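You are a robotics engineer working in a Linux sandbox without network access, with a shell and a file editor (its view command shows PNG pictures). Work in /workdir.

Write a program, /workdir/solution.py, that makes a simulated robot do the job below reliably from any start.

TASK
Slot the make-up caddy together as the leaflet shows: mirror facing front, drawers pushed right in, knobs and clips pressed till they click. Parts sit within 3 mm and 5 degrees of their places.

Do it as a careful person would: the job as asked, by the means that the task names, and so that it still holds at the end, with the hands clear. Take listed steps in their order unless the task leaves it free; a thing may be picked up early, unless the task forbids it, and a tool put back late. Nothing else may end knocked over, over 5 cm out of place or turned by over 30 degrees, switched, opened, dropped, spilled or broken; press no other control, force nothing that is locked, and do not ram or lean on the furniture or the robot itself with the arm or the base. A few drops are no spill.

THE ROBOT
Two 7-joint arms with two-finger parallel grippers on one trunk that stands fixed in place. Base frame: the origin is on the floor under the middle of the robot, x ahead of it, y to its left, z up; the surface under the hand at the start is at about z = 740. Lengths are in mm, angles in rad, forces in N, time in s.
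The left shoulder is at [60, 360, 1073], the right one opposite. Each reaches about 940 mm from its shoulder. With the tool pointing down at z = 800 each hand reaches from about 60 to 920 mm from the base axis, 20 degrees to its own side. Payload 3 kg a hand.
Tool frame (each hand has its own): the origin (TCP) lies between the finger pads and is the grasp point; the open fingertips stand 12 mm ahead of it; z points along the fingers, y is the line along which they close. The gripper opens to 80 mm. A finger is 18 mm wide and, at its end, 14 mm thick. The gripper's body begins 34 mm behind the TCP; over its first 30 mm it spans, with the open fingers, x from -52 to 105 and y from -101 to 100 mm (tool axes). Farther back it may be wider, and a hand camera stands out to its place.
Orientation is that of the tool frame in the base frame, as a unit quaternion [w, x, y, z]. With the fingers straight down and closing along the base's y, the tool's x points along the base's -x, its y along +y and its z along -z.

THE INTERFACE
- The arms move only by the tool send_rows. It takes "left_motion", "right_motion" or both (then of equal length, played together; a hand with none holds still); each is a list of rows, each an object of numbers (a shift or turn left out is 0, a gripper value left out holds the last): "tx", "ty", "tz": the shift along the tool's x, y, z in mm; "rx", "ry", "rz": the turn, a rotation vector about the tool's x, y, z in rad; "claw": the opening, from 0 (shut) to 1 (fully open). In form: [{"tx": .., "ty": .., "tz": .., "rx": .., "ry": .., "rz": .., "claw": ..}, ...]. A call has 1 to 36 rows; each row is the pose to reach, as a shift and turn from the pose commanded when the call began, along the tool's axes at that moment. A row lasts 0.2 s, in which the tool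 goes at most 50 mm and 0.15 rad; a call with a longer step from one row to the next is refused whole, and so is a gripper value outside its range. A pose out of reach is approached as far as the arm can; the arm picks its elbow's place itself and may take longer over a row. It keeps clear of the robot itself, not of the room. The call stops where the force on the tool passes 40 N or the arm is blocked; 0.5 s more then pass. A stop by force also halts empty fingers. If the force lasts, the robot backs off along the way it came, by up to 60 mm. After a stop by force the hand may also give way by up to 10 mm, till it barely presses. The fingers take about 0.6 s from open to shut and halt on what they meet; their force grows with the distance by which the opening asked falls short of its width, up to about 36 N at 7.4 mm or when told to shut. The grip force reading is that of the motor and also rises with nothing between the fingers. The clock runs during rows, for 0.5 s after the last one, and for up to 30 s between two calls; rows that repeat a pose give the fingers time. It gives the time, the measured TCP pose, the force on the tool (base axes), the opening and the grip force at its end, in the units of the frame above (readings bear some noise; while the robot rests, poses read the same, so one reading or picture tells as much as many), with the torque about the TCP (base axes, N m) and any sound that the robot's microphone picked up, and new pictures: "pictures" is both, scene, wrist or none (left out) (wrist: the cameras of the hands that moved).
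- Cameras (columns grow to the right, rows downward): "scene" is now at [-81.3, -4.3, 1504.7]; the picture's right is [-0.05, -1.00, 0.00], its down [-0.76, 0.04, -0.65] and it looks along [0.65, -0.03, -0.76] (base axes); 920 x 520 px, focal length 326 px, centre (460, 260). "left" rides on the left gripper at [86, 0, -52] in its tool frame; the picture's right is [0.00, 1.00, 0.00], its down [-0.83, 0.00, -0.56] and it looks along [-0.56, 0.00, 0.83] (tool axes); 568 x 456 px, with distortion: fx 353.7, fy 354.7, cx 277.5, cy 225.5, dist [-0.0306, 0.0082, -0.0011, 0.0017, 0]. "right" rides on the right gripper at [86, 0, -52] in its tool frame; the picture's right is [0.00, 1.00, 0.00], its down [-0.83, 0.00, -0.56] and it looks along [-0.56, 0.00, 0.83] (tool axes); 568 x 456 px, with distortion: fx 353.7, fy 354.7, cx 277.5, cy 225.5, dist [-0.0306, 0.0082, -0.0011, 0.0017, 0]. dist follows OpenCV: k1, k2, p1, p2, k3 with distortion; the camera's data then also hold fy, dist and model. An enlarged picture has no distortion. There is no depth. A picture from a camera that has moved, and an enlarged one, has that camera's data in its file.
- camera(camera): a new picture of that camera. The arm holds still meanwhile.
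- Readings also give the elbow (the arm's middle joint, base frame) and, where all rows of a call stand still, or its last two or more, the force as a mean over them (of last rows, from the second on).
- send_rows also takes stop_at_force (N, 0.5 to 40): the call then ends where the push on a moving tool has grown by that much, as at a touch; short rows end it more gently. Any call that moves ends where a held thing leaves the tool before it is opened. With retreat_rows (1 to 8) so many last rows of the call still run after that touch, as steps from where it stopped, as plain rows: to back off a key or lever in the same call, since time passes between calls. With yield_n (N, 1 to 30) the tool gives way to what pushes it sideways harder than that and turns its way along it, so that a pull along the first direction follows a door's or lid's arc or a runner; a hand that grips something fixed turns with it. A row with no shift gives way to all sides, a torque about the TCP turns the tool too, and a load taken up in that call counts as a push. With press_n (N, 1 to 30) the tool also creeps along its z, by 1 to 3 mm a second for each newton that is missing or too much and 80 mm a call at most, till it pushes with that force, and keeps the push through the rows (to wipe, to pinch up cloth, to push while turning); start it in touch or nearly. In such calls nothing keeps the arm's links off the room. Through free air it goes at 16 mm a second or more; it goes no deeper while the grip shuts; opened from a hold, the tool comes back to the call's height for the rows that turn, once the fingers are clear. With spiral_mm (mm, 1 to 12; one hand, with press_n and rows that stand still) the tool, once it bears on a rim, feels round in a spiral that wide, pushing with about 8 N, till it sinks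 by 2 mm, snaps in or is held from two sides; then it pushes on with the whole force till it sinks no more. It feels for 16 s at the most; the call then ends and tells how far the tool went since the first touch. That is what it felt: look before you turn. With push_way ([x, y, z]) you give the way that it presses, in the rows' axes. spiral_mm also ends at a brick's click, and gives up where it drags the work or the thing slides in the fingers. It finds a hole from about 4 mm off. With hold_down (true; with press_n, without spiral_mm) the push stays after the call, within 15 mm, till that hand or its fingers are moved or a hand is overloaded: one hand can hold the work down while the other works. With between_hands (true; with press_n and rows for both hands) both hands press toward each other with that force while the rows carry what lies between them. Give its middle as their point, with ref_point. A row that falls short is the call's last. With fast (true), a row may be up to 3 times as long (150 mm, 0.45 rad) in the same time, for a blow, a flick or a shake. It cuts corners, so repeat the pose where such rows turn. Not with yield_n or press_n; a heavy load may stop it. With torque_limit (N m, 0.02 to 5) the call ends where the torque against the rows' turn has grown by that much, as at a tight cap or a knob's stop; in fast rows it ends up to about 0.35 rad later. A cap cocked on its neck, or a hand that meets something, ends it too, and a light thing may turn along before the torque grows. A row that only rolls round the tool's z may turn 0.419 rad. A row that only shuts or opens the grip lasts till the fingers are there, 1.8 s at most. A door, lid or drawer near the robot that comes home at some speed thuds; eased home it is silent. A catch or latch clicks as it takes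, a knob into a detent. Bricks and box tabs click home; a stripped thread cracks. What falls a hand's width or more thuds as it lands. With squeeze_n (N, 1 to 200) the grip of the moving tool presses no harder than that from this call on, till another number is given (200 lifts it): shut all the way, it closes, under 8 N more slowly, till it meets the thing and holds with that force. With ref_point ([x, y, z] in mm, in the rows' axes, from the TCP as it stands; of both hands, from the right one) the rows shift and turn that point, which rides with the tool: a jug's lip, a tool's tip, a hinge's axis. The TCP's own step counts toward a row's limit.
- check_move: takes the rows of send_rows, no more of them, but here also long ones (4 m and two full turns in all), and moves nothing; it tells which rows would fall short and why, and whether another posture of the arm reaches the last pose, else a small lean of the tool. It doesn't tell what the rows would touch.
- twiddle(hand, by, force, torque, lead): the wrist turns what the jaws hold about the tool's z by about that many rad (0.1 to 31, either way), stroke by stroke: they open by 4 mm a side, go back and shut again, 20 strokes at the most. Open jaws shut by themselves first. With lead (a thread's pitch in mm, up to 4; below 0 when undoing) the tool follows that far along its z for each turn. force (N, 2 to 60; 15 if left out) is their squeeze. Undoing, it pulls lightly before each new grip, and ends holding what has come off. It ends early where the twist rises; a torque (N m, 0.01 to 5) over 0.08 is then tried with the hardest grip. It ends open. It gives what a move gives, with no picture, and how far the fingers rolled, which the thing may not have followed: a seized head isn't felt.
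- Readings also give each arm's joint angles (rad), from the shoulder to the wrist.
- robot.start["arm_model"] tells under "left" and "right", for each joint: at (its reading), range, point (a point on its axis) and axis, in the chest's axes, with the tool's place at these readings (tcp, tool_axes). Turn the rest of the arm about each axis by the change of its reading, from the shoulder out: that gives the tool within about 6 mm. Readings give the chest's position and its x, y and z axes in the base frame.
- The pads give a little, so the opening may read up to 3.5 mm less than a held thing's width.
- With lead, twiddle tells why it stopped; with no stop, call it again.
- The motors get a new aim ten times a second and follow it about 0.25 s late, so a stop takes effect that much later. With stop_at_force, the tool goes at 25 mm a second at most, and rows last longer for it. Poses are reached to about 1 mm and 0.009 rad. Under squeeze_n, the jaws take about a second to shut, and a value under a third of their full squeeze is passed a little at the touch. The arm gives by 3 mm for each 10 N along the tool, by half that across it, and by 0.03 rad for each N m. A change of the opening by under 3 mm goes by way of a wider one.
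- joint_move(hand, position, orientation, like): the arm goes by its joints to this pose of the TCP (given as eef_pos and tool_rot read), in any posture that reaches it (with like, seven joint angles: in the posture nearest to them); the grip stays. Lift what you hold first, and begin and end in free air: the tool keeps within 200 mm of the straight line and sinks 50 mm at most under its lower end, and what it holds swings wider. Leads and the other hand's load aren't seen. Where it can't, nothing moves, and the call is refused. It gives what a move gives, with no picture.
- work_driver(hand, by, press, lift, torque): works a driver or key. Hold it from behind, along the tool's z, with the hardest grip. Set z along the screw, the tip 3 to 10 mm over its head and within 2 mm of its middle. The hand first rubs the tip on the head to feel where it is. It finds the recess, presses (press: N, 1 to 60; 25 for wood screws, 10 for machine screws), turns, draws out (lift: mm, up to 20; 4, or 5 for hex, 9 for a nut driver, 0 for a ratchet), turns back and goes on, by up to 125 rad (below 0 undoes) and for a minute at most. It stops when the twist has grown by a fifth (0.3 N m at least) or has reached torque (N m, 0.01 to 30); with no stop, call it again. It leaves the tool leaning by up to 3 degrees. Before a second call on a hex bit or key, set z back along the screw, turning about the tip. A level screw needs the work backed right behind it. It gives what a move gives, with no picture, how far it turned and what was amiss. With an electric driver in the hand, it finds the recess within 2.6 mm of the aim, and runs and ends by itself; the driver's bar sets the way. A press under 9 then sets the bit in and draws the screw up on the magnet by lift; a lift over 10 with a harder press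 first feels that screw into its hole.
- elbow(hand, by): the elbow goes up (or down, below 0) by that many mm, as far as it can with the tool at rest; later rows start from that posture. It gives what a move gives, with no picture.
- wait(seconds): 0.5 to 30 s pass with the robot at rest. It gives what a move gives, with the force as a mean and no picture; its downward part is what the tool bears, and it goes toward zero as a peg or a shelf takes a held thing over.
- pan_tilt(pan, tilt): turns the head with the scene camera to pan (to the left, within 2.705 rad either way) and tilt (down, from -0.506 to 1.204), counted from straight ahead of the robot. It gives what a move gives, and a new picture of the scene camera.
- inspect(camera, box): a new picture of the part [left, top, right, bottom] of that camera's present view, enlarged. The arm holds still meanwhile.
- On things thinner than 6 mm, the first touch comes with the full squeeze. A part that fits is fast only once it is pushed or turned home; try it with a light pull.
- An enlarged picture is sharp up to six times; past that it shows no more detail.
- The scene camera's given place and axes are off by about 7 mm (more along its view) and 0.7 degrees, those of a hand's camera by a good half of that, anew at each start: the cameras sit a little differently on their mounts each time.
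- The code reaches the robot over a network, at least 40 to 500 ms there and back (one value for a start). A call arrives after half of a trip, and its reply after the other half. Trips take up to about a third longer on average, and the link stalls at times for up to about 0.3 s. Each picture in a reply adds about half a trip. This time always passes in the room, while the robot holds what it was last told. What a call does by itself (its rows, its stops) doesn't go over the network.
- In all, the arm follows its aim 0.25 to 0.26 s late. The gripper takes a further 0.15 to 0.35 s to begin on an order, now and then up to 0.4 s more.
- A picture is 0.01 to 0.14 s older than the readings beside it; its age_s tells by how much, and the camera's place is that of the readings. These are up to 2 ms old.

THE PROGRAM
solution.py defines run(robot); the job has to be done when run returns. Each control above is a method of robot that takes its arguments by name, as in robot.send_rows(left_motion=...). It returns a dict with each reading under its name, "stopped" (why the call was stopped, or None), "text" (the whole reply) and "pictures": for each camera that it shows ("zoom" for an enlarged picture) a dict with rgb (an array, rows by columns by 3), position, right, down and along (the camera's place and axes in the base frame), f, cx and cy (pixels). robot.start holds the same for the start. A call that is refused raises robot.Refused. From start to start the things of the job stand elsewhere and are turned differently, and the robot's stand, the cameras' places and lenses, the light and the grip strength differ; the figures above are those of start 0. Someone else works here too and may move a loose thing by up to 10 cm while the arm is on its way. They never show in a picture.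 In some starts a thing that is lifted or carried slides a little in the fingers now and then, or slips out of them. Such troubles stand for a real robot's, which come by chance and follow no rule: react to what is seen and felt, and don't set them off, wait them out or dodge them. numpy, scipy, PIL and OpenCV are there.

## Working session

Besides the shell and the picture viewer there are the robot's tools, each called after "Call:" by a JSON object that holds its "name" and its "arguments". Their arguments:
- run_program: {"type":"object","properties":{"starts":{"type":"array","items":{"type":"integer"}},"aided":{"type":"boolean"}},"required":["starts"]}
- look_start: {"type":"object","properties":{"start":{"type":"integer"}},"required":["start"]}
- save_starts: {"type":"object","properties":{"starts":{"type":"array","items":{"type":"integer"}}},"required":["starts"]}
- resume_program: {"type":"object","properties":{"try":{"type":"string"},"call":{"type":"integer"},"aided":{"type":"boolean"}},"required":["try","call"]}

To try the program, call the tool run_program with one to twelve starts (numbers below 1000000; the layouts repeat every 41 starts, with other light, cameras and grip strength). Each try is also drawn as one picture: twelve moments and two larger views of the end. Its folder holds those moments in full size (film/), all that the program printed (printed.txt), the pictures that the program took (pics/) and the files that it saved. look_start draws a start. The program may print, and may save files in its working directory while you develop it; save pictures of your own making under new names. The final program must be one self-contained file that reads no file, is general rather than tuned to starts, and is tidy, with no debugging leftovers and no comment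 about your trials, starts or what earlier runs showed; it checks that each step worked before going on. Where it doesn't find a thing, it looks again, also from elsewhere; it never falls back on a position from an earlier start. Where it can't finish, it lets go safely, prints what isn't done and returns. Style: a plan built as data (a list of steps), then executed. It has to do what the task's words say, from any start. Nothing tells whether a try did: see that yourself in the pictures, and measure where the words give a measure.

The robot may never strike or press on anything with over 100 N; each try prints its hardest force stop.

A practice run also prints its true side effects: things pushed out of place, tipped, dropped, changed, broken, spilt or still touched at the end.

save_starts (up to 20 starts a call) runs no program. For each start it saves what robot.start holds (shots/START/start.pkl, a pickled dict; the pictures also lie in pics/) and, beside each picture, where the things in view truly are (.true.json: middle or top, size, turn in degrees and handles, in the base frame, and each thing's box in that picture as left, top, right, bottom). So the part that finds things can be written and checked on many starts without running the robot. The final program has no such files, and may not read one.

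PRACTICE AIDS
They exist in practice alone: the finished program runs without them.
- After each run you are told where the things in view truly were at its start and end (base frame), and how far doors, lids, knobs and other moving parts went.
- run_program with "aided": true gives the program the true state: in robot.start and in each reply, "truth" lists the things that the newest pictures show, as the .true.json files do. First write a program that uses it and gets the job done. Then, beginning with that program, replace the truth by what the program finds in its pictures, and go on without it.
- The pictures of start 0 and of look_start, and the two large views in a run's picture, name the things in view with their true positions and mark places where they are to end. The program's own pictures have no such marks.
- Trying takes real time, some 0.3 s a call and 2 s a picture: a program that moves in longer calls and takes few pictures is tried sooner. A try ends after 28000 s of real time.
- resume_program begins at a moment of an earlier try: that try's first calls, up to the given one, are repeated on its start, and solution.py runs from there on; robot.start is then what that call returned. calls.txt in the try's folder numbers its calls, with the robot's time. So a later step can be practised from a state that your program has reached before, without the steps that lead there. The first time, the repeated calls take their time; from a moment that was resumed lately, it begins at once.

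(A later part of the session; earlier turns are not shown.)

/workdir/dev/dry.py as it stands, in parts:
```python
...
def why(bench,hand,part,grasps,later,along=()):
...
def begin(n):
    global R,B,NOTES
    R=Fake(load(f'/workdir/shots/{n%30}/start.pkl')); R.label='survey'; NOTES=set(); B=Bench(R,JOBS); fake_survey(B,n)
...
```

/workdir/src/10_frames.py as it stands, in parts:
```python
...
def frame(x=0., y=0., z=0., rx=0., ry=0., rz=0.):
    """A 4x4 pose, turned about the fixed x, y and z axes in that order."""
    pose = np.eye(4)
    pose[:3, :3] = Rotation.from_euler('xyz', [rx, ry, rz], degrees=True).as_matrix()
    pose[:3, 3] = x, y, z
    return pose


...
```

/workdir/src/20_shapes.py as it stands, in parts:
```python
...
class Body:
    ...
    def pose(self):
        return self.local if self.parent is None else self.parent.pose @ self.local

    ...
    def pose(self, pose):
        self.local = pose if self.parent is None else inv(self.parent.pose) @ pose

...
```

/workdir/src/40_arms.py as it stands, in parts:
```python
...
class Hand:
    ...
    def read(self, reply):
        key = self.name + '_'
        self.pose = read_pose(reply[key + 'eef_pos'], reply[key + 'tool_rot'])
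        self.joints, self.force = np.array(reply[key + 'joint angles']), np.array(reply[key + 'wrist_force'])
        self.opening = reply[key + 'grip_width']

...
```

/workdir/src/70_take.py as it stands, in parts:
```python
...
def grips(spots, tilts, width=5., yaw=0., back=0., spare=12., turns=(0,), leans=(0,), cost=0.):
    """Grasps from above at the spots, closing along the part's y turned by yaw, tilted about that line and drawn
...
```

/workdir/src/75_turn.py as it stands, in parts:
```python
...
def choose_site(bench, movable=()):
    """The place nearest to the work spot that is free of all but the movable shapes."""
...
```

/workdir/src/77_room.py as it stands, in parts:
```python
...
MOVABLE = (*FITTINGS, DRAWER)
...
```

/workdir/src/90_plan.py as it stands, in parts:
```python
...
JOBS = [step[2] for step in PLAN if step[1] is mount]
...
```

```bash
cd /workdir && cat dev/dry.py && cat dev/build.py && cat dev/lib.py | head -30 && grep -n "class Trouble" -A14 src/*.py && sed -n 1,22p src/10_frames.py
```

```text
"""kinematic dry run with perfect perception: python dev/dry.py starts..."""
import sys,os
os.environ['OMP_NUM_THREADS']=os.environ['OPENBLAS_NUM_THREADS']='1'
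exec(open('/workdir/dev/lib.py').read())
import traceback,builtins
V='-v' in sys.argv
class Fake:
    class Refused(Exception): pass
    def __init__(s,start):
        s.start=start; s.state={k:v for k,v in start.items() if k not in('pictures',)}; s.n=0; s.worst={}
    def put(s,h,pose,q):
        s.state[h+'_eef_pos']=pose[:3,3]; s.state[h+'_tool_rot']=np.roll(Rotation.from_matrix(pose[:3,:3]).as_quat(),1); s.state[h+'_joint angles']=q
    def reply(s): s.n+=1; return dict(s.state,stopped=None,text='click',heard='snap',clock=s.n)
    def joint_move(s,hand,position,orientation,like):
        s.put(hand,read_pose(position,orientation),like); return s.reply()
    def wait(s,seconds): return s.reply()
    def send_rows(s,**k):
        for h in('left','right'):
            rows=k.get(h+'_motion')
            if not rows: continue
            H=getattr(B,h); P=H.pose@twist([[r.get(a,0)*f for a,f in zip(('tx','ty','tz','rx','ry','rz'),[1]*3+[180/np.pi]*3)] for r in rows])
            (q,),(aw,)=H.arm.follow(np.array([[H.pose,*P]]),H.joints[None]); q,aw=q[1:],aw[1:]
            if np.isinf(aw).any() or abs(np.diff(np.r_[H.joints[None],q],axis=0)).max()>1.2: note(f'{h} rows infeasible at {P[-1][:3,3]} jump {abs(np.diff(np.r_[H.joints[None],q],axis=0)).max(0)}')
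            if 'tx' in rows[0]:
                c=H.clearance(P,q,H.other.bodies(),20).min()
                if c<10: note(f'{h} near other arm {c:.0f}')
                load,H.load=H.load,None
                for b in B.scene+B.surroundings:
                    if b is load or (s.label=='turn the base to the hands' and load): continue
                    c=H.clearance(P,q,[b],3).min()
                    if c<.5 and not(H.opening<1): note(f'{h} hand touches {b.name} {c:.1f}')
                H.load=load
            s.put(h,P[-1],q[-1])
            if 'claw' in rows[-1]:
                w=rows[-1]['claw']*80
                if w==0 and GR[0] and GR[0].width and sys._getframe(4).f_code.co_name=='close_on': w=GR[0].width-.5
                s.state[h+'_grip_width']=w
        return s.reply()
def note(m):
    if (R.label,m[:28]) not in NOTES: NOTES.add((R.label,m[:28])); builtins.print('   !',R.label,':',m)
GR=[None]; _bg=best_grasp
def best_grasp(bench,hand,part,*a):
    t=time.time(); m,g=_bg(bench,hand,part,*a); GR[0]=g
    if V or (g and m<-6 and sys._getframe(1).f_code.co_name=='grip'): builtins.print(f'     {hand.name} {part.name} {m:.1f} {time.time()-t:.1f}s',g and f'{g.pose[:3,3]} z {g.pose[:3,2]} x {g.pose[:3,0]} turn {g.turn} lean {g.lean}')
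    if (not g or m<-6.5) and W and (sys._getframe(1).f_code.co_name=='grip' or sys._getframe(3).f_code.co_name=='make_room' or sys._getframe(1).f_code.co_name=='reach_for'): why(bench,hand,part,*a)
    return m,g
W='-w' in sys.argv
def why(bench,hand,part,grasps,later,along=()):
    out=[]
    for g in grasps:
        poses=np.array([backed(g.seat(part)@g.pose,d) for d in(70,25,0)]+[p@g.pose for p in later]+[backed(later[-1]@g.pose,30)])
        q,aw=[np.concatenate(r,1)[0] for r in zip(*map(hand.arm.follow,[poses[None,:3],poses[None,3:]]))]; bad=[]
        for b in bench.obstacles(hand,[part]):
            c=hand.clearance(poses,q,[b],5,g.opening)
            if c.min()<2.5: bad.append((round(c.min(),1),b.name,int(c.argmin())))
        out.append((np.isinf(aw).any()*100-min([b[0] for b in bad]+[3]),f'        {g.pose[:3,3]} z {g.pose[:3,2]} x {g.pose[:3,0]} t{g.turn} l{g.lean} aw {aw.max():.1f}@{aw.argmax()} '+' '.join(f'{n}@{k}:{c:.1f}' for c,n,k in sorted(bad)[:4])))
    builtins.print('      why',part.name); [builtins.print(o[1]) for o in sorted(out)[:6]]
_fw=Bench.free_way
def fw(self,hand,goal,posture):
    r=_fw(self,hand,goal,posture); obstacles=self.obstacles(hand)+hand.other.bodies()
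    if r is None and '-n' in sys.argv:
        q=np.linspace(hand.joints,posture,20); P=hand.arm.forward(q)[0]
        builtins.print('      no way',hand.name,hand.pose[:3,3],'->',goal[:3,3],goal[:3,2],hand.joints,posture,[(b.name,hand.clearance(P,q,[b],30).round().tolist()) for b in obstacles if hand.clearance(P,q,[b],30).min()<24])
    return r
Bench.free_way=fw
def fake_locate(self,bodies,spot,radius=0,closely=True):
    for b in bodies:
        if b.shape is KNOB and b.pose[2,2]>-.9: z=b.pose[:3,2]; b.pose=frame(*b.pose[:2,3],740,rz=np.degrees(np.arctan2(z[1],z[0])))@frame(z=6.5,ry=88)
Bench.locate=fake_locate
Bench.examine=lambda self,b,pose: fake_locate(self,[b],0)
_sa=set_aside
def set_aside(bench,thing,site,*job):
    a=thing.middle; t=time.time(); r=_sa(bench,thing,site,*job); builtins.print('     aside',R.label,':',thing.name,a,'->',thing.middle,r,f'{time.time()-t:.0f}s'); return r
def fit(gs,views,scene):
    for g in gs: g.support=1.
    return 1.
refine=fit
track=lambda *a: 1.
Hand.picture=lambda s,p: Body('view',None,s.pose@s.camera.mount)
if not V: print=lambda *a: None
def fake_survey(bench,n):
    dice=np.random.default_rng(n)
    t=json.load(open(f'/workdir/shots/{n%30}/pics/000_scene.true.json')); t=t['things'] if isinstance(t,dict) else t
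    get=lambda name:[x for x in t if x['name']==name]
    for h in(bench.left,bench.right): h.line(raised(h.pose,max(1070-h.pose[2,3],1))); bench.park(h)
    for name,shape,_,parts in RACKS:
        bench.things[name]=Body(name,shape); bench.things.update({p:Body(p,f,pose,bench[name]) for p,f,pose in parts})
    set_racks(bench,frame(*get('long back board')[0]['centre'][:2],740))
    bench.things.update({name:Body(name,shape) for name,shape in {**LARGE_THINGS,**SMALL_THINGS}.items()})
    at=lambda x,z,d=0: frame(*x['centre'][:2],z,rz=x['yaw']+d)
    bench['base'].pose=at(get('caddy base')[0],752,0)
    if n>=30: bench['base'].pose=bench['base'].pose@frame(rz=180)
    for nm,x in zip(('lower drawer','upper drawer'),get('small drawer')): bench[nm].pose=at(x,740)
    bench['cup'].pose=at(get('brush cup')[0],740); bench['shelf'].pose=at(get('drawer shelf')[0],756); bench['window board'].pose=at(get('window board')[0],756)
    bench['upper knob'].pose=bench.racks@frame(-45.5,-25,22); bench['lower knob'].pose=bench.racks@frame(-45.5,25,22)
    todo=[('left clip',frame()),('right clip',frame())]+[[],[('lower knob',frame(z=6.5,ry=88))],[('lower knob',frame(z=16,rx=180))]][n%3]
    for nm,rest in todo:
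        bench[nm].local=None
        while 1:
            p=bench.racks@frame(dice.uniform(-200,-75),dice.uniform(-160,150),rz=dice.uniform(0,360))@rest
            if room_for(bench[nm].shape.skin,p[None],bench.scene,20)[0]>GAP: break
        bench[nm].pose=p
GAP=12
for st in PLAN:
    if st[1] is mount: st[2].force=.01
_mis=misplacement; FIRST=set()
def misplacement(bench,part,views):
    if (part.name,R) not in FIRST and '-p' in sys.argv and [st for st in PLAN if st[0]==part.name][0][2].pushes and 'drawer' not in part.name: FIRST.add((part.name,R)); part.local=raised(bench.jobs[part.name].home,3)
    return _mis(bench,part,views)
def begin(n):
    global R,B,NOTES
    R=Fake(load(f'/workdir/shots/{n%30}/start.pkl')); R.label='survey'; NOTES=set(); B=Bench(R,JOBS); fake_survey(B,n)
for n in [int(a) for a in sys.argv[1:] if a[0]!='-']:
    t0=time.time(); begin(n)
    builtins.print('== start',n)
    for label,action,*args in PLAN[1:]:
        R.label=label
        if V: builtins.print('  ',label,f'{time.time()-t0:.0f}s')
        try: action(B,*args)
        except Trouble as e:
            builtins.print('   TROUBLE',label,':',e)
            for h in(B.left,B.right): h.load=None; h.busy=False; R.put(h.name,B.parking(h),h.arm.solve(B.parking(h))[0][0]); h.read(R.state); h.aimed=h.pose
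            if action is mount: B[args[0].part].parent=B['base']; B[args[0].part].local=args[0].home
    builtins.print('   site',untwist(B['base'].pose)[[0,1,5]],'calls',R.n,f'{time.time()-t0:.0f}s',flush=True)
import glob,sys,argparse,zlib,base64,pickle
a=argparse.ArgumentParser(); a.add_argument('--final',action='store_true'); a.add_argument('--resume'); a.add_argument('--stop',type=int); a.add_argument('--hook'); a.add_argument('--first',type=int); a.add_argument('--set',default=''); a=a.parse_args()
s=''.join(open(f).read() for f in sorted(glob.glob('/workdir/src/[0-9]*.py')))
if not a.final:
    s+=open('/workdir/dev/wrap.py').read()
    if a.resume:
        r,k=a.resume.split(':'); raw=open(glob.glob(f'/workdir/runs/{r}*/state{int(k):02d}.pkl')[0],'rb').read()
        s+=f'RESUME = {base64.b64encode(zlib.compress(raw))!r}\n'; s+=f'FIRST = {a.first or int(k)}\n'; print('resume at call',pickle.loads(raw)['calls'])
    s+=a.set+'\n'
    if a.stop: s+=f'STOP = {a.stop}\n'
    if a.hook: s+=open(f'/workdir/dev/{a.hook}').read()+'\nHOOK = hook\n'
compile(s,'solution.py','exec'); open('/workdir/solution.py','w').write(s); print(s.count('\n'),'lines')
import glob,sys,pickle,time,json
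import numpy as np,cv2
sys.path.insert(0,'/workdir/dev')
from mont import mont
for _f in sorted(glob.glob('/workdir/src/[0-9]*.py')):
    exec(compile(open(_f).read(),_f,'exec'))
def load(f): return pickle.load(open(f,'rb'))
def overlay(view,bodies,scene,scale=2,flip=True,gain=1.2):
    im=cv2.resize(np.clip(view.rgb[...,::-1]*gain,0,255).astype(np.uint8),None,fx=scale,fy=scale,interpolation=cv2.INTER_CUBIC)
    P,D=view.edges_of(bodies,scene)
    if len(P):
        px,d,n=view.across(P,D); off,cl=view.nearest_edge(px,n,1.5)
        ok=(cl>.3)&(abs(off)<2*np.hypot(.4,.15*view.focal/d))
        for p,o in zip(px,ok):
            cv2.circle(im,tuple(np.int32(((p+.5)*scale-.5)*16)),int(8*scale),(0,255,0) if o else (0,0,255),-1,cv2.LINE_AA,4)
    return np.ascontiguousarray(im[::-1,::-1]) if flip and view.pose[2,1]>0 else im
def oldview(f,h,cal=True):
    import meas
    d=load('/workdir/runs/'+f+'.pkl'); p=meas.L0(f,h) if cal else d['pic']
    T=aim(p['position'],p['along'],p['down']); v=View(p,T); v.state=d['state']; v.extra=d['extra']; return v
def toolpose(st,h):
    T=np.eye(4); q=st[h+'_tool_rot']; T[:3,:3]=Rotation.from_quat([*q[1:],q[0]]).as_matrix(); T[:3,3]=st[h+'_eef_pos']; return T
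np.set_printoptions(precision=2,suppress=True,linewidth=170)
def rectify(view,T,ur,vr,s=5,w=0,outline=None,gain=1.3,grid=10):
    """T: frame whose x,y span the plane"""
    u=np.arange(ur[0],ur[1],1/s); v=np.arange(vr[1],vr[0],-1/s)
    U,V=np.meshgrid(u,v); px=view.project(place(T,np.stack([U,V,U*0+w],-1)))[0].astype('f')
    im=np.clip(cv2.remap(np.ascontiguousarray(view.rgb[...,::-1]),px,None,cv2.INTER_CUBIC)*gain,0,255).astype(np.uint8)
    ov=im.copy()
    if grid:
src/10_frames.py:21:class Trouble(Exception):
src/10_frames.py-22-    """A step did not go as planned."""
src/10_frames.py-23-
src/10_frames.py-24-
src/10_frames.py-25-class Refusal(Trouble):
src/10_frames.py-26-    """The robot would not make a move."""
src/10_frames.py-27-
src/10_frames.py-28-
src/10_frames.py-29-class NoWay(Trouble):
src/10_frames.py-30-    """No free way to a place is known."""
src/10_frames.py-31-
src/10_frames.py-32-
src/10_frames.py-33-class Lasting(Trouble):
src/10_frames.py-34-    """A trouble that another attempt is unlikely to mend."""
src/10_frames.py-35-
"""Slots the make-up caddy together with two arms.

Every part has a small solid model. The models are fitted to the edges in the
camera pictures, and the same models tell which grasps, views and paths are free.
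Lengths are in mm, forces in N, and angles in degrees unless they are joint angles.
The caddy's frame has x to the right as seen from its front, y to its rear and
z = 0 on top of its base.
"""
import copy
import itertools
from contextlib import contextmanager
from dataclasses import dataclass, replace
from functools import lru_cache, reduce

import cv2
import numpy as np
from scipy.optimize import least_squares
from scipy.spatial.transform import Rotation


class Trouble(Exception):
    """A step did not go as planned."""
```

```bash
cd /workdir && cat > dev/t31.py <<'E'
import sys
sys.argv=['x']
exec(open('/workdir/dev/dry.py').read())
import builtins
for n in (24,3,8):
    begin(n)
    site=choose_site(B,movable=MOVABLE); B['base'].pose=site
    for j in JOBS: B[j.part].parent=B['base']; B[j.part].local=j.home
    job=B.jobs['cup']; cup=B['cup']
    for name,gr in (('job',job.grasps),
        ('a',grips([(x,0,100.5) for x in (-7,-11)],(-25,-35,-17),38,turns=(0,180))),
        ('b',grips([(-7,0,100.5),(-12,0,102)],(-25,-35,-17),38,turns=(0,180))),
        ('c',grips([(-7,0,100.5),(-12,0,102)],(-25,-35,-17),38,spare=9,turns=(0,180))),
        ):
        builtins.print(n,name)
        for y in (-2,0,2):
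            row=[]
            for x in (-6,-4,-2,0,2,4,6):
                cup.local=frame(x,y)@job.home
                m,g=_bg(B,B.left,cup,gr,[cup.pose,B['base'].pose@job.home]); row.append(m)
            builtins.print('  ',y,np.round(row,1))
E
python dev/t31.py
```

```text
24 job
   -2 [-inf -inf -inf -inf -inf -inf -inf]
   0 [-inf -inf -inf -inf -inf -inf -inf]
   2 [-inf -inf -inf -inf -inf -inf -inf]
24 a
   -2 [-6.5 -6.5 -6.5 -6.5 -inf -inf -inf]
   0 [-6.5 -6.5 -6.5 -6.5 -inf -inf -inf]
   2 [-6.5 -6.5 -6.5 -6.5 -inf -inf -inf]
24 b
   -2 [-4.2 -4.2 -4.2 -4.2 -inf -inf -inf]
   0 [-4.2 -4.2 -4.2 -4.2 -inf -inf -inf]
   2 [-4.2 -4.2 -4.2 -4.2 -inf -inf -inf]
24 c
   -2 [-4.2 -4.2 -4.2 -4.2 -inf -inf -inf]
   0 [-4.2 -4.2 -4.2 -4.2 -inf -inf -inf]
   2 [-4.2 -4.2 -4.2 -4.2 -inf -inf -inf]
3 job
   -2 [-inf -inf -inf -inf -inf -inf -inf]
   0 [-inf -inf -inf -inf -inf -inf -inf]
   2 [-inf -inf -inf -inf -inf -inf -inf]
3 a
   -2 [-6.3 -6.3 -6.3 -6.3 -inf -inf -inf]
   0 [-6.3 -6.3 -6.3 -6.3 -inf -inf -inf]
   2 [-6.3 -6.3 -6.3 -6.3 -inf -inf -inf]
3 b
   -2 [ -4.  -4.  -4.  -4. -inf -inf -inf]
   0 [ -4.  -4.  -4.  -4. -inf -inf -inf]
   2 [ -4.  -4.  -4.  -4. -inf -inf -inf]
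3 c
   -2 [ -4.  -4.  -4.  -4. -inf -inf -inf]
   0 [ -4.  -4.  -4.  -4. -inf -inf -inf]
   2 [ -4.  -4.  -4.  -4. -inf -inf -inf]
8 job
   -2 [-inf -inf -inf -inf -inf -inf -inf]
   0 [-inf -inf -inf -inf -inf -inf -inf]
   2 [-inf -inf -inf -inf -inf -inf -inf]
8 a
   -2 [-6.5 -6.5 -6.5 -6.5 -inf -inf -inf]
   0 [-6.5 -6.5 -6.5 -6.5 -inf -inf -inf]
   2 [-6.5 -6.5 -6.5 -6.5 -inf -inf -inf]
8 b
   -2 [-4.2 -4.2 -4.2 -4.2 -inf -inf -inf]
   0 [-4.2 -4.2 -4.2 -4.2 -inf -inf -inf]
   2 [-4.2 -4.2 -4.2 -4.2 -inf -inf -inf]
8 c
   -2 [-4.2 -4.2 -4.2 -4.2 -inf -inf -inf]
   0 [-4.2 -4.2 -4.2 -4.2 -inf -inf -inf]
   2 [-4.2 -4.2 -4.2 -4.2 -inf -inf -inf]
```

```bash
cd /workdir && cat > dev/t31.py <<'E'
import sys
sys.argv=['x']
exec(open('/workdir/dev/dry.py').read())
import builtins
for n in (24,):
    begin(n)
    site=choose_site(B,movable=MOVABLE); B['base'].pose=site
    for j in JOBS: B[j.part].parent=B['base']; B[j.part].local=j.home
    job=B.jobs['cup']; cup=B['cup']
    why(B,B.left,cup,job.grasps,[cup.pose])
    cup.local=frame(3,0)@job.home
    why(B,B.left,cup,grips([(-7,0,100.5),(-12,0,102)],(-25,-35,-17),38,turns=(0,180)),[cup.pose])
    for name,gr in (
        ('b',grips([(-7,0,100.5),(-12,0,102),(-17,0,103)],(-25,-35,-17,-45),38,turns=(0,180))),
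        ('c',grips([(-7,0,100.5),(-13,0,103)],(-25,-35,-17,-45),38,turns=(0,180))),
        ):
        builtins.print(n,name)
        for y in (-2,0,2):
            row=[]
            for x in (-6,-4,-2,0,2,4,6):
                cup.local=frame(x,y)@job.home
                m,g=_bg(B,B.left,cup,gr,[cup.pose,B['base'].pose@job.home]); row.append(m)
            builtins.print('  ',y,np.round(row,1))
E
python dev/t31.py; sed -n 1,130p src/40_arms.py
```

```text
      why cup
        [ -7.    0.  100.5] z [ 0.42  0.   -0.91] x [-0.91  0.   -0.42] t0 l0 aw inf@0 
        [ -7.    0.  100.5] z [ 0.57  0.   -0.82] x [ 0.82 -0.    0.57] t0 l0 aw inf@0 
        [ -7.    0.  100.5] z [ 0.57  0.   -0.82] x [-0.82  0.   -0.57] t0 l0 aw inf@0 
        [ -7.    0.  100.5] z [ 0.29  0.   -0.96] x [ 0.96 -0.    0.29] t0 l0 aw inf@3 mirror@2:0.3
        [ -7.    0.  100.5] z [ 0.42  0.   -0.91] x [ 0.91 -0.    0.42] t0 l0 aw inf@0 mirror@2:0.3
        [ -7.    0.  100.5] z [ 0.57  0.   -0.82] x [ 0.82 -0.    0.57] t180 l0 aw inf@3 left clip@1:-2.2 left post wall@2:-2.0 mirror@2:-2.0
      why cup
        [ -7.    0.  100.5] z [ 0.57  0.   -0.82] x [ 0.82 -0.    0.57] t0 l0 aw inf@0 
        [ -7.    0.  100.5] z [ 0.57  0.   -0.82] x [-0.82  0.   -0.57] t0 l0 aw inf@0 
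        [-12.   0. 102.] z [ 0.42  0.   -0.91] x [-0.91  0.   -0.42] t0 l0 aw inf@0 
        [-12.   0. 102.] z [ 0.57  0.   -0.82] x [ 0.82 -0.    0.57] t0 l0 aw inf@0 
        [-12.   0. 102.] z [ 0.57  0.   -0.82] x [-0.82  0.   -0.57] t0 l0 aw inf@0 
        [ -7.    0.  100.5] z [ 0.42  0.   -0.91] x [-0.91  0.   -0.42] t0 l0 aw inf@0 left clip@2:2.1
24 b
   -2 [-1.4 -1.4 -1.4 -1.4 -1.4 -2.7 -6.6]
   0 [-1.4 -1.4 -1.4 -1.4 -1.4 -2.7 -6.6]
   2 [-1.4 -1.4 -1.4 -1.4 -1.4 -2.7 -6.6]
24 c
   -2 [-2.5 -2.5 -2.5 -2.5 -6.4 -inf -inf]
   0 [-2.5 -2.5 -2.5 -2.5 -6.4 -inf -inf]
   2 [-2.5 -2.5 -2.5 -2.5 -6.5 -inf -inf]


# ---------------------------------------------------------------------- arms and hands

ALONG_X = frame(rx=90, rz=90)       # lays an outline into the y-z plane; its z is then the tool's x
PALM_SOLIDS = [
    Prism([(-101, -40), (-101, -100), (101, -100), (101, -40), (93, -34), (-93, -34)], -21, 21, pose=ALONG_X),
    block(-25, 25, -101, 101, -100, -48), block(-31, 31, -60, 60, -108, -66), block(-52, -25, -17, 17, -80, -42),
    Prism([(25, -102), (40, -102), (85, -78), (85, -62), (25, -88)], -14, 14, pose=UPRIGHT),
    Prism(rounded(-46, 46, -46, 46, 40), -160, -108), block(-25, 25, 40, 88, -145, -108)]
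CAMERA_BOX = block(76, 113, -22, 22, -84, -45)
FINGER_SOLIDS = [
    Prism([(-9, -6), (9, -6), (9, 9), (6, 12), (-6, 12), (-9, 9)], -14.5, 0, pose=UPRIGHT),
    Prism([(1, -3), (1, -34), (26, -34), (26, -28), (14.5, -3)], -10.5, 10.5, pose=ALONG_X)]
PALM = Shape(None, PALM_SOLIDS, step=0)
PALM_WITH_CAMERA = Shape(None, PALM_SOLIDS + [CAMERA_BOX], step=6)
FINGER = Shape(None, FINGER_SOLIDS, step=3)
FULL_OPENING = 80.
TIP = 13.       # just ahead of the fingertips


def finger_poses(opening):
    return frame(y=opening / 2), frame(y=-opening / 2, rz=180)


class Arm:
    """The kinematics of one arm; all methods work on several postures at once."""
    STRETCHED, FOLDED = .467, 2.65      # the elbow's angle at full reach, and where the hand gets near the trunk

    def __init__(self, model, chest):
        self.at, (self.low, self.high) = np.array(model['at']), np.array(model['range']).T
        self.low[3] = self.STRETCHED - .05
        self.points, self.axes = place(chest, model['point']), unit(model['axis']) @ chest[:3, :3].T
        self.tool = chest @ aim(model['tcp'], model['tool_axes'][2], model['tool_axes'][1])
        self.barred = []        # postures that the robot has refused to take

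    def forward(self, joints):
        """Tool poses, and each joint's point and axis."""
        pose = np.broadcast_to(np.eye(4), (len(joints), 4, 4))
        points, axes = [], []
        for point, axis, angle in zip(self.points, self.axes, (joints - self.at).T):
            points.append(pose[:, :3, :3] @ point + pose[:, :3, 3])
            axes.append(pose[:, :3, :3] @ axis)
            turn = twist(np.c_[np.zeros((len(joints), 3)), np.degrees(angle)[:, None] * axis])
            turn[:, :3, 3] = point - turn[:, :3, :3] @ point
            pose = pose @ turn
        return pose @ self.tool, np.stack(points, 1), np.stack(axes, 1)

    def approach(self, joints, poses, rounds, margins, wish=0.):
        """Changes the postures as little as it takes to reach the poses. Returns them, and how awkward each is
        (infinite if its pose is out of reach). wish draws the swivel of the elbow back to the middle."""
        give = np.ones_like(joints)
        for _ in range(rounds):
            tool, points, axes = self.forward(joints)
            turn = Rotation.from_matrix(poses[:, :3, :3] @ np.swapaxes(tool[:, :3, :3], 1, 2)).as_rotvec()
            miss = np.c_[(poses - tool)[:, :3, 3] / 300, turn]
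            if not wish and abs(miss).max() < 3e-4:
                break
            jacobian = np.concatenate([np.cross(axes, tool[:, None, :3, 3] - points) / 300, axes], 2)
            yielding = jacobian * give[..., None]
            inverse = yielding @ inv(np.swapaxes(jacobian, 1, 2) @ yielding + 5e-4 * np.eye(6))
            change = -wish * joints * [0, 0, .6, 0, .1, 0, 0]
            change += (inverse @ (miss - (change[:, None] @ jacobian)[:, 0])[..., None])[..., 0]
            wanted = joints + change / np.maximum(abs(change).max(1, keepdims=True) / .4, 1)
            joints = np.clip(wanted, self.low + margins, self.high - margins)
            give = np.where(wanted == joints, np.minimum(give * 2, 1), .02)
        room = np.minimum(joints - self.low, self.high - joints).min(1)
        awkward = (.3 / np.maximum(room, .05) + joints[:, 2] ** 2 + np.maximum(abs(joints[:, 4]) - 1.2, 0)
                   + 3 * (1 - np.tanh((joints[:, 5] - .2) / .12)) + 20 * np.maximum(joints[:, 3] - self.FOLDED, 0))
        for posture in self.barred:
            awkward += 10 * (abs(joints - posture).max(1) < .3)
        return joints, np.where((np.linalg.norm(miss, axis=1) < 2e-3) & (abs(joints[:, 2]) < 1), awkward, np.inf)

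    def solve(self, poses):
        """Elbow-up postures for the tool poses, and how awkward each is."""
        poses = np.reshape(poses, (-1, 4, 4))
        ahead = poses[:, :3, 3] - 200 * poses[:, :3, 2] - self.points[0]
        joints = np.tile([0, .1, 0, 2., 0, 1., 0], (len(poses), 1))
        joints[:, 0] = np.arctan2(ahead[:, 1], ahead[:, 0])
        left = inv(self.forward(joints)[0]) @ poses
        joints[:, 6] = np.arctan2(left[:, 1, 0] - left[:, 0, 1], left[:, 0, 0] + left[:, 1, 1])
        joints = self.approach(joints, poses, 22, np.r_[[.1] * 6, -99], wish=1)[0]
        middle = (self.low[6] + self.high[6]) / 2
        joints[:, 6] = (joints[:, 6] - middle + np.pi) % (2 * np.pi) - np.pi + middle
        return self.approach(joints, poses, 14, np.r_[[.1] * 6, .18])

    def follow(self, paths, joints=None):
        """The postures, and how awkward each is, along paths of tool poses; joints are those to begin with."""
        joints, awkward = self.solve(paths[:, 0]) if joints is None else (joints, np.zeros(len(joints)))
        stages = [(joints, awkward)]
        for poses in np.swapaxes(paths, 0, 1)[1:]:
            stages.append(self.approach(stages[-1][0], poses, 12, .07))
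        return tuple(np.stack(results, 1) for results in zip(*stages))

    def balls(self, joints):
        """Centres and radii of balls that cover the links."""
        tool, points, axes = self.forward(joints)
        shoulder, elbow, wrist = points[:, 1], points[:, 3], points[:, 5]
        balls = [(shoulder + f * (elbow - shoulder), r) for f, r in ((.4, 95), (.7, 100), (1, 145))]
        balls += [(elbow + f * (wrist - elbow), r) for f, r in ((.25, 85), (.45, 85), (.65, 105), (.82, 115))]
        balls += [(wrist + s * axes[:, 5], 62) for s in (-68, 0, 68)]
        balls += [(tool[:, :3, 3] - back * tool[:, :3, 2], 56) for back in (170, 210, 245)]
        return np.stack([centre for centre, _ in balls], 1), np.array([radius for _, radius in balls])


def read_pose(position, quaternion):
    pose = frame(*position)
    pose[:3, :3] = Rotation.from_quat(np.roll(quaternion, -1)).as_matrix()
    return pose


class Hand:
    """One hand: its latest readings and its plain moves."""

    def __init__(self, name, robot):
        self.name, self.robot, self.other, self.load, self.busy = name, robot, None, None, False
        start = robot.start
        chest = aim(start['chest position'], start['chest axes'][2], start['chest axes'][1])
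        self.arm = Arm(start['arm_model'][name], chest)
        self.side = np.sign(self.arm.points[0, 1])
        self.read(start)
        self.aimed = self.pose      # the pose that it was last told to take
        self.working_on = None      # the part that a click is put down to
        self.camera = Camera(name, robot, start['pictures'][name], self.pose)

    def read(self, reply):
        key = self.name + '_'
        self.pose = read_pose(reply[key + 'eef_pos'], reply[key + 'tool_rot'])
        self.joints, self.force = np.array(reply[key + 'joint angles']), np.array(reply[key + 'wrist_force'])
        self.opening = reply[key + 'grip_width']
```

```bash
cd /workdir && cat src/75_turn.py && cat dev/replay.py | head -50 && grep -h "grasp.*cup" runs/027*/log.txt | tail -30 && grep -h "^base" runs/027*/log.txt
```

```text
# ---------------------------------------------------------------------- turning the caddy

WORK_SPOT = np.array([485., -65.])      # where both hands get at the caddy well, its front to the right
BASE_RIM = BASE.skin[BASE.skin[:, 2] == -4]


def choose_site(bench, movable=()):
    """The place nearest to the work spot that is free of all but the movable shapes."""
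    base = bench['base']
    sites = twist([(x, y, base.pose[2, 3], 0, 0, 0) for x in range(455, 520, 10) for y in range(-145, 10, 10)])
    others = [body for body in bench.scene if body not in bench.riders(base) and body.shape not in movable]
    cost = np.linalg.norm(sites[:, :2, 3] - WORK_SPOT, axis=1) + 8 * (25 - room_for(BASE_RIM, sites, others, 25))
    return sites[cost.argmin()]


def sliding_way(bench, site):
    """Poses of the base on a short and free way over the table to the site."""
    base, dice = bench['base'], np.random.default_rng(0)
    others = [body for body in bench.scene if body not in bench.riders(base)]
    start, end = np.r_[base.pose[:2, 3], heading(base.pose)], np.r_[site[:2, 3], 0]
    ways = []
    for count in range(400):
        end[2] = count % 2 * np.sign(start[2]) * 360
        stops = [start + f * (end - start) + np.r_[dice.normal(size=2) * count / 6, 0]
                 for f in np.sort(dice.choice([0, dice.random(), 1], 2))]
        corners = np.array([start, *stops, end])
        lengths = np.linalg.norm(np.diff(corners, axis=0) * [1, 1, 2.4], axis=1)
        steps = np.vstack([np.linspace(a, b, int(n / 12) + 2)[1:] for a, b, n in zip(corners, corners[1:], lengths)])
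        poses = twist(np.c_[steps[:, :2], np.tile([site[2, 3], 0, 0], (len(steps), 1)), steps[:, 2]])
        room = room_for(BASE_RIM, np.array([base.pose, *poses]), others, 25)
        wanted = np.minimum(room[0] + 3 * np.arange(len(room)), min(room[-1], 20))
        if bench.work_area(poses[:, :3, 3] - [130, 0, 0]).all():
            ways.append((lengths.sum() + 150 * np.maximum(wanted - room, 0).max(), poses))
    if not ways:
        raise Trouble('there is no way to slide the base')
    return min(ways, key=lambda way: way[0])[1]


def turn_caddy(bench, handle, grasps):
    """Slides the base to its site by a wall that stands in it, with as many grips as the wrist needs."""
    base, handle, site = bench['base'], bench[handle], choose_site(bench)
    for _ in range(5):
        distance, angle = gap(base.pose, site)
        if distance < 8 and angle < 3:
            return
        whole_way, caddy = sliding_way(bench, site), bench.riders(base)
        for share, hand in itertools.product((1, .6, .3), bench.hands):
            way = whole_way[:int(np.ceil(share * len(whole_way)))]
            later = [handle.pose, *thinned(way, 12) @ handle.local]
            if best_grasp(bench, hand, handle, grasps, later, caddy)[1]:
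                break
        bench.park(hand.other)
        grip(bench, hand, handle, grasps, later, caddy)
        held = inv(base.pose) @ hand.aimed
        hand.line(*(way @ held), pace=5, stop_at_force=15)
        base.pose = levelled(hand.pose @ inv(held), base.pose[2, 3])
        let_go(hand, base)
        view = bench.look(hand, base.points, distances=(300,))
        if not view or fit([Guess(caddy, ON_TABLE * [3, 3, 1, 1, 1, 4])], [view], bench.scene) < .55:
            bench.locate([base], base.middle)
    raise Trouble('the base could not be turned to its site')
"""dry run from a saved state: python dev/replay.py RUN STEP [N]"""
import sys
RUN,K=sys.argv[1],int(sys.argv[2]); N=int(sys.argv[3]) if len(sys.argv)>3 and sys.argv[3][0]!='-' else 1
sys.argv=[a for a in sys.argv if a[0]=='-']; sys.argv.insert(0,'x')
exec(open('/workdir/dev/dry.py').read())
st=load(glob.glob(f'/workdir/runs/{RUN}*/state{K:02d}.pkl')[0]); n=int(glob.glob(f'/workdir/runs/{RUN}*')[0].split('start')[1])
begin(n%41%30)
B.things={nm:Body(nm,eval(s),l) for nm,s,l,p in st['things']}
for nm,s,l,p in st['things']: B[nm].parent=B.things.get(p)
set_racks(B,st['racks'])
_j=Hand.jump
def jump(h,pose,q):
    P=h.arm.forward(np.linspace(h.joints,q,20))[0][:,:3,3]
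    builtins.print('      jump',h.name,h.pose[:3,3],h.joints,'->',pose[:3,3],pose[:3,2],q,'low',P[:,2].min().round()); _j(h,pose,q)
Hand.jump=jump
for label,action,*args in PLAN[K:K+N]:
    R.label=label; builtins.print(label); action(B,*args)
  grasp 0.2s -1.8 left cup [ -7.    0.  100.5] z [ 0.57  0.   -0.82] x [ 0.82 -0.    0.57] turn 0 lean 0
  grasp 0.2s -1.8 left cup [ -7.    0.  100.5] z [ 0.57  0.   -0.82] x [ 0.82 -0.    0.57] turn 180 lean 0
  grasp 0.1s -0.7 left cup [ 0.  0. 96.] z [-0.34  0.   -0.94] x [-0.94  0.    0.34] turn 0 lean 0
  grasp 0.2s -1.8 left cup [ -7.    0.  100.5] z [ 0.57  0.   -0.82] x [ 0.82 -0.    0.57] turn 0 lean 0
  grasp 0.2s -1.8 left cup [ -7.    0.  100.5] z [ 0.57  0.   -0.82] x [ 0.82 -0.    0.57] turn 0 lean 0
  grasp 0.2s -1.8 left cup [ -7.    0.  100.5] z [ 0.57  0.   -0.82] x [ 0.82 -0.    0.57] turn 0 lean 0
  grasp 0.3s -1.8 left cup [ -7.    0.  100.5] z [ 0.57  0.   -0.82] x [ 0.82 -0.    0.57] turn 0 lean 0
  grasp 0.2s -1.7 left cup [ -7.    0.  100.5] z [ 0.57  0.   -0.82] x [ 0.82 -0.    0.57] turn 180 lean 0
  grasp 0.0s -0.5 left cup [ 0.  0. 96.] z [-0.34  0.   -0.94] x [-0.94  0.    0.34] turn 0 lean 0
  grasp 0.3s -1.8 left cup [ -7.    0.  100.5] z [ 0.57  0.   -0.82] x [ 0.82 -0.    0.57] turn 180 lean 0
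  grasp 0.2s -1.8 left cup [ -7.    0.  100.5] z [ 0.57  0.   -0.82] x [ 0.82 -0.    0.57] turn 180 lean 0
  grasp 0.4s -1.7 left cup [ -7.    0.  100.5] z [ 0.57  0.   -0.82] x [ 0.82 -0.    0.57] turn 0 lean 0
  grasp 0.3s -1.7 left cup [ -7.    0.  100.5] z [ 0.57  0.   -0.82] x [ 0.82 -0.    0.57] turn 0 lean 0
  grasp 0.1s -1.8 left cup [ -7.    0.  100.5] z [ 0.57  0.   -0.82] x [ 0.82 -0.    0.57] turn 180 lean 0
  grasp 0.1s -0.6 left cup [ 0.  0. 96.] z [-0.34  0.   -0.94] x [-0.94  0.    0.34] turn 0 lean 0
  grasp 0.2s -1.8 left cup [ -7.    0.  100.5] z [ 0.57  0.   -0.82] x [ 0.82 -0.    0.57] turn 0 lean 0
  grasp 0.2s -1.8 left cup [ -7.    0.  100.5] z [ 0.57  0.   -0.82] x [ 0.82 -0.    0.57] turn 0 lean 0
  grasp 0.6s -1.9 left cup [ -7.    0.  100.5] z [ 0.57  0.   -0.82] x [ 0.82 -0.    0.57] turn 180 lean 0
  grasp 0.5s -1.9 left cup [ -7.    0.  100.5] z [ 0.57  0.   -0.82] x [ 0.82 -0.    0.57] turn 180 lean 0
  grasp 0.2s -inf left cup None
  grasp 0.2s -1.7 left cup [ -7.    0.  100.5] z [ 0.57  0.   -0.82] x [ 0.82 -0.    0.57] turn 180 lean 0
  grasp 0.0s -0.4 left cup [ 0.  0. 96.] z [-0.  0. -1.] x [ 1. -0. -0.] turn 0 lean 0
  grasp 0.2s -1.8 left cup [ -7.    0.  100.5] z [ 0.57  0.   -0.82] x [ 0.82 -0.    0.57] turn 180 lean 0
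  grasp 0.1s -2.2 left cup [ 0.  0. 96.] z [-0.34  0.   -0.94] x [ 0.94 -0.   -0.34] turn 0 lean 0
  grasp 0.2s -1.8 left cup [ -7.    0.  100.5] z [ 0.57  0.   -0.82] x [ 0.82 -0.    0.57] turn 180 lean 0
  grasp 0.2s -1.8 left cup [ -7.    0.  100.5] z [ 0.57  0.   -0.82] x [ 0.82 -0.    0.57] turn 180 lean 0
  grasp 0.2s -1.7 left cup [ -7.    0.  100.5] z [ 0.57  0.   -0.82] x [ 0.82 -0.    0.57] turn 180 lean 0
  grasp 0.1s -0.7 left cup [ 0.  0. 96.] z [-0.34  0.   -0.94] x [ 0.94 -0.   -0.34] turn 0 lean 0
  grasp 0.2s -1.8 left cup [ -7.    0.  100.5] z [ 0.57  0.   -0.82] x [ 0.82 -0.    0.57] turn 0 lean 0
  grasp 0.3s -1.8 left cup [ -7.    0.  100.5] z [ 0.57  0.   -0.82] x [ 0.82 -0.    0.57] turn 0 lean 0
base None [489.84  12.81 751.15   0.02   0.03   1.09]
base None [485.9  -55.53 751.95   0.11   0.06  -0.42]
base None [485.61 -51.29 751.88  -0.01   0.07  -0.25]
base None [489.24 -49.86 751.59   0.06   0.02  -0.27]
base None [488.09 -50.23 752.9    0.03   0.03   2.01]
base None [484.44 -87.4  751.74  -0.06   0.03   0.01]
base None [487.02 -53.95 751.61   0.06  -0.01  -0.11]
base None [487.72 -46.72 751.72   0.07  -0.05  -0.6 ]
base None [486.16 -56.44 751.72  -0.04   0.     0.25]
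base None [486.83 -49.68 751.75  -0.06   0.06   0.61]
```

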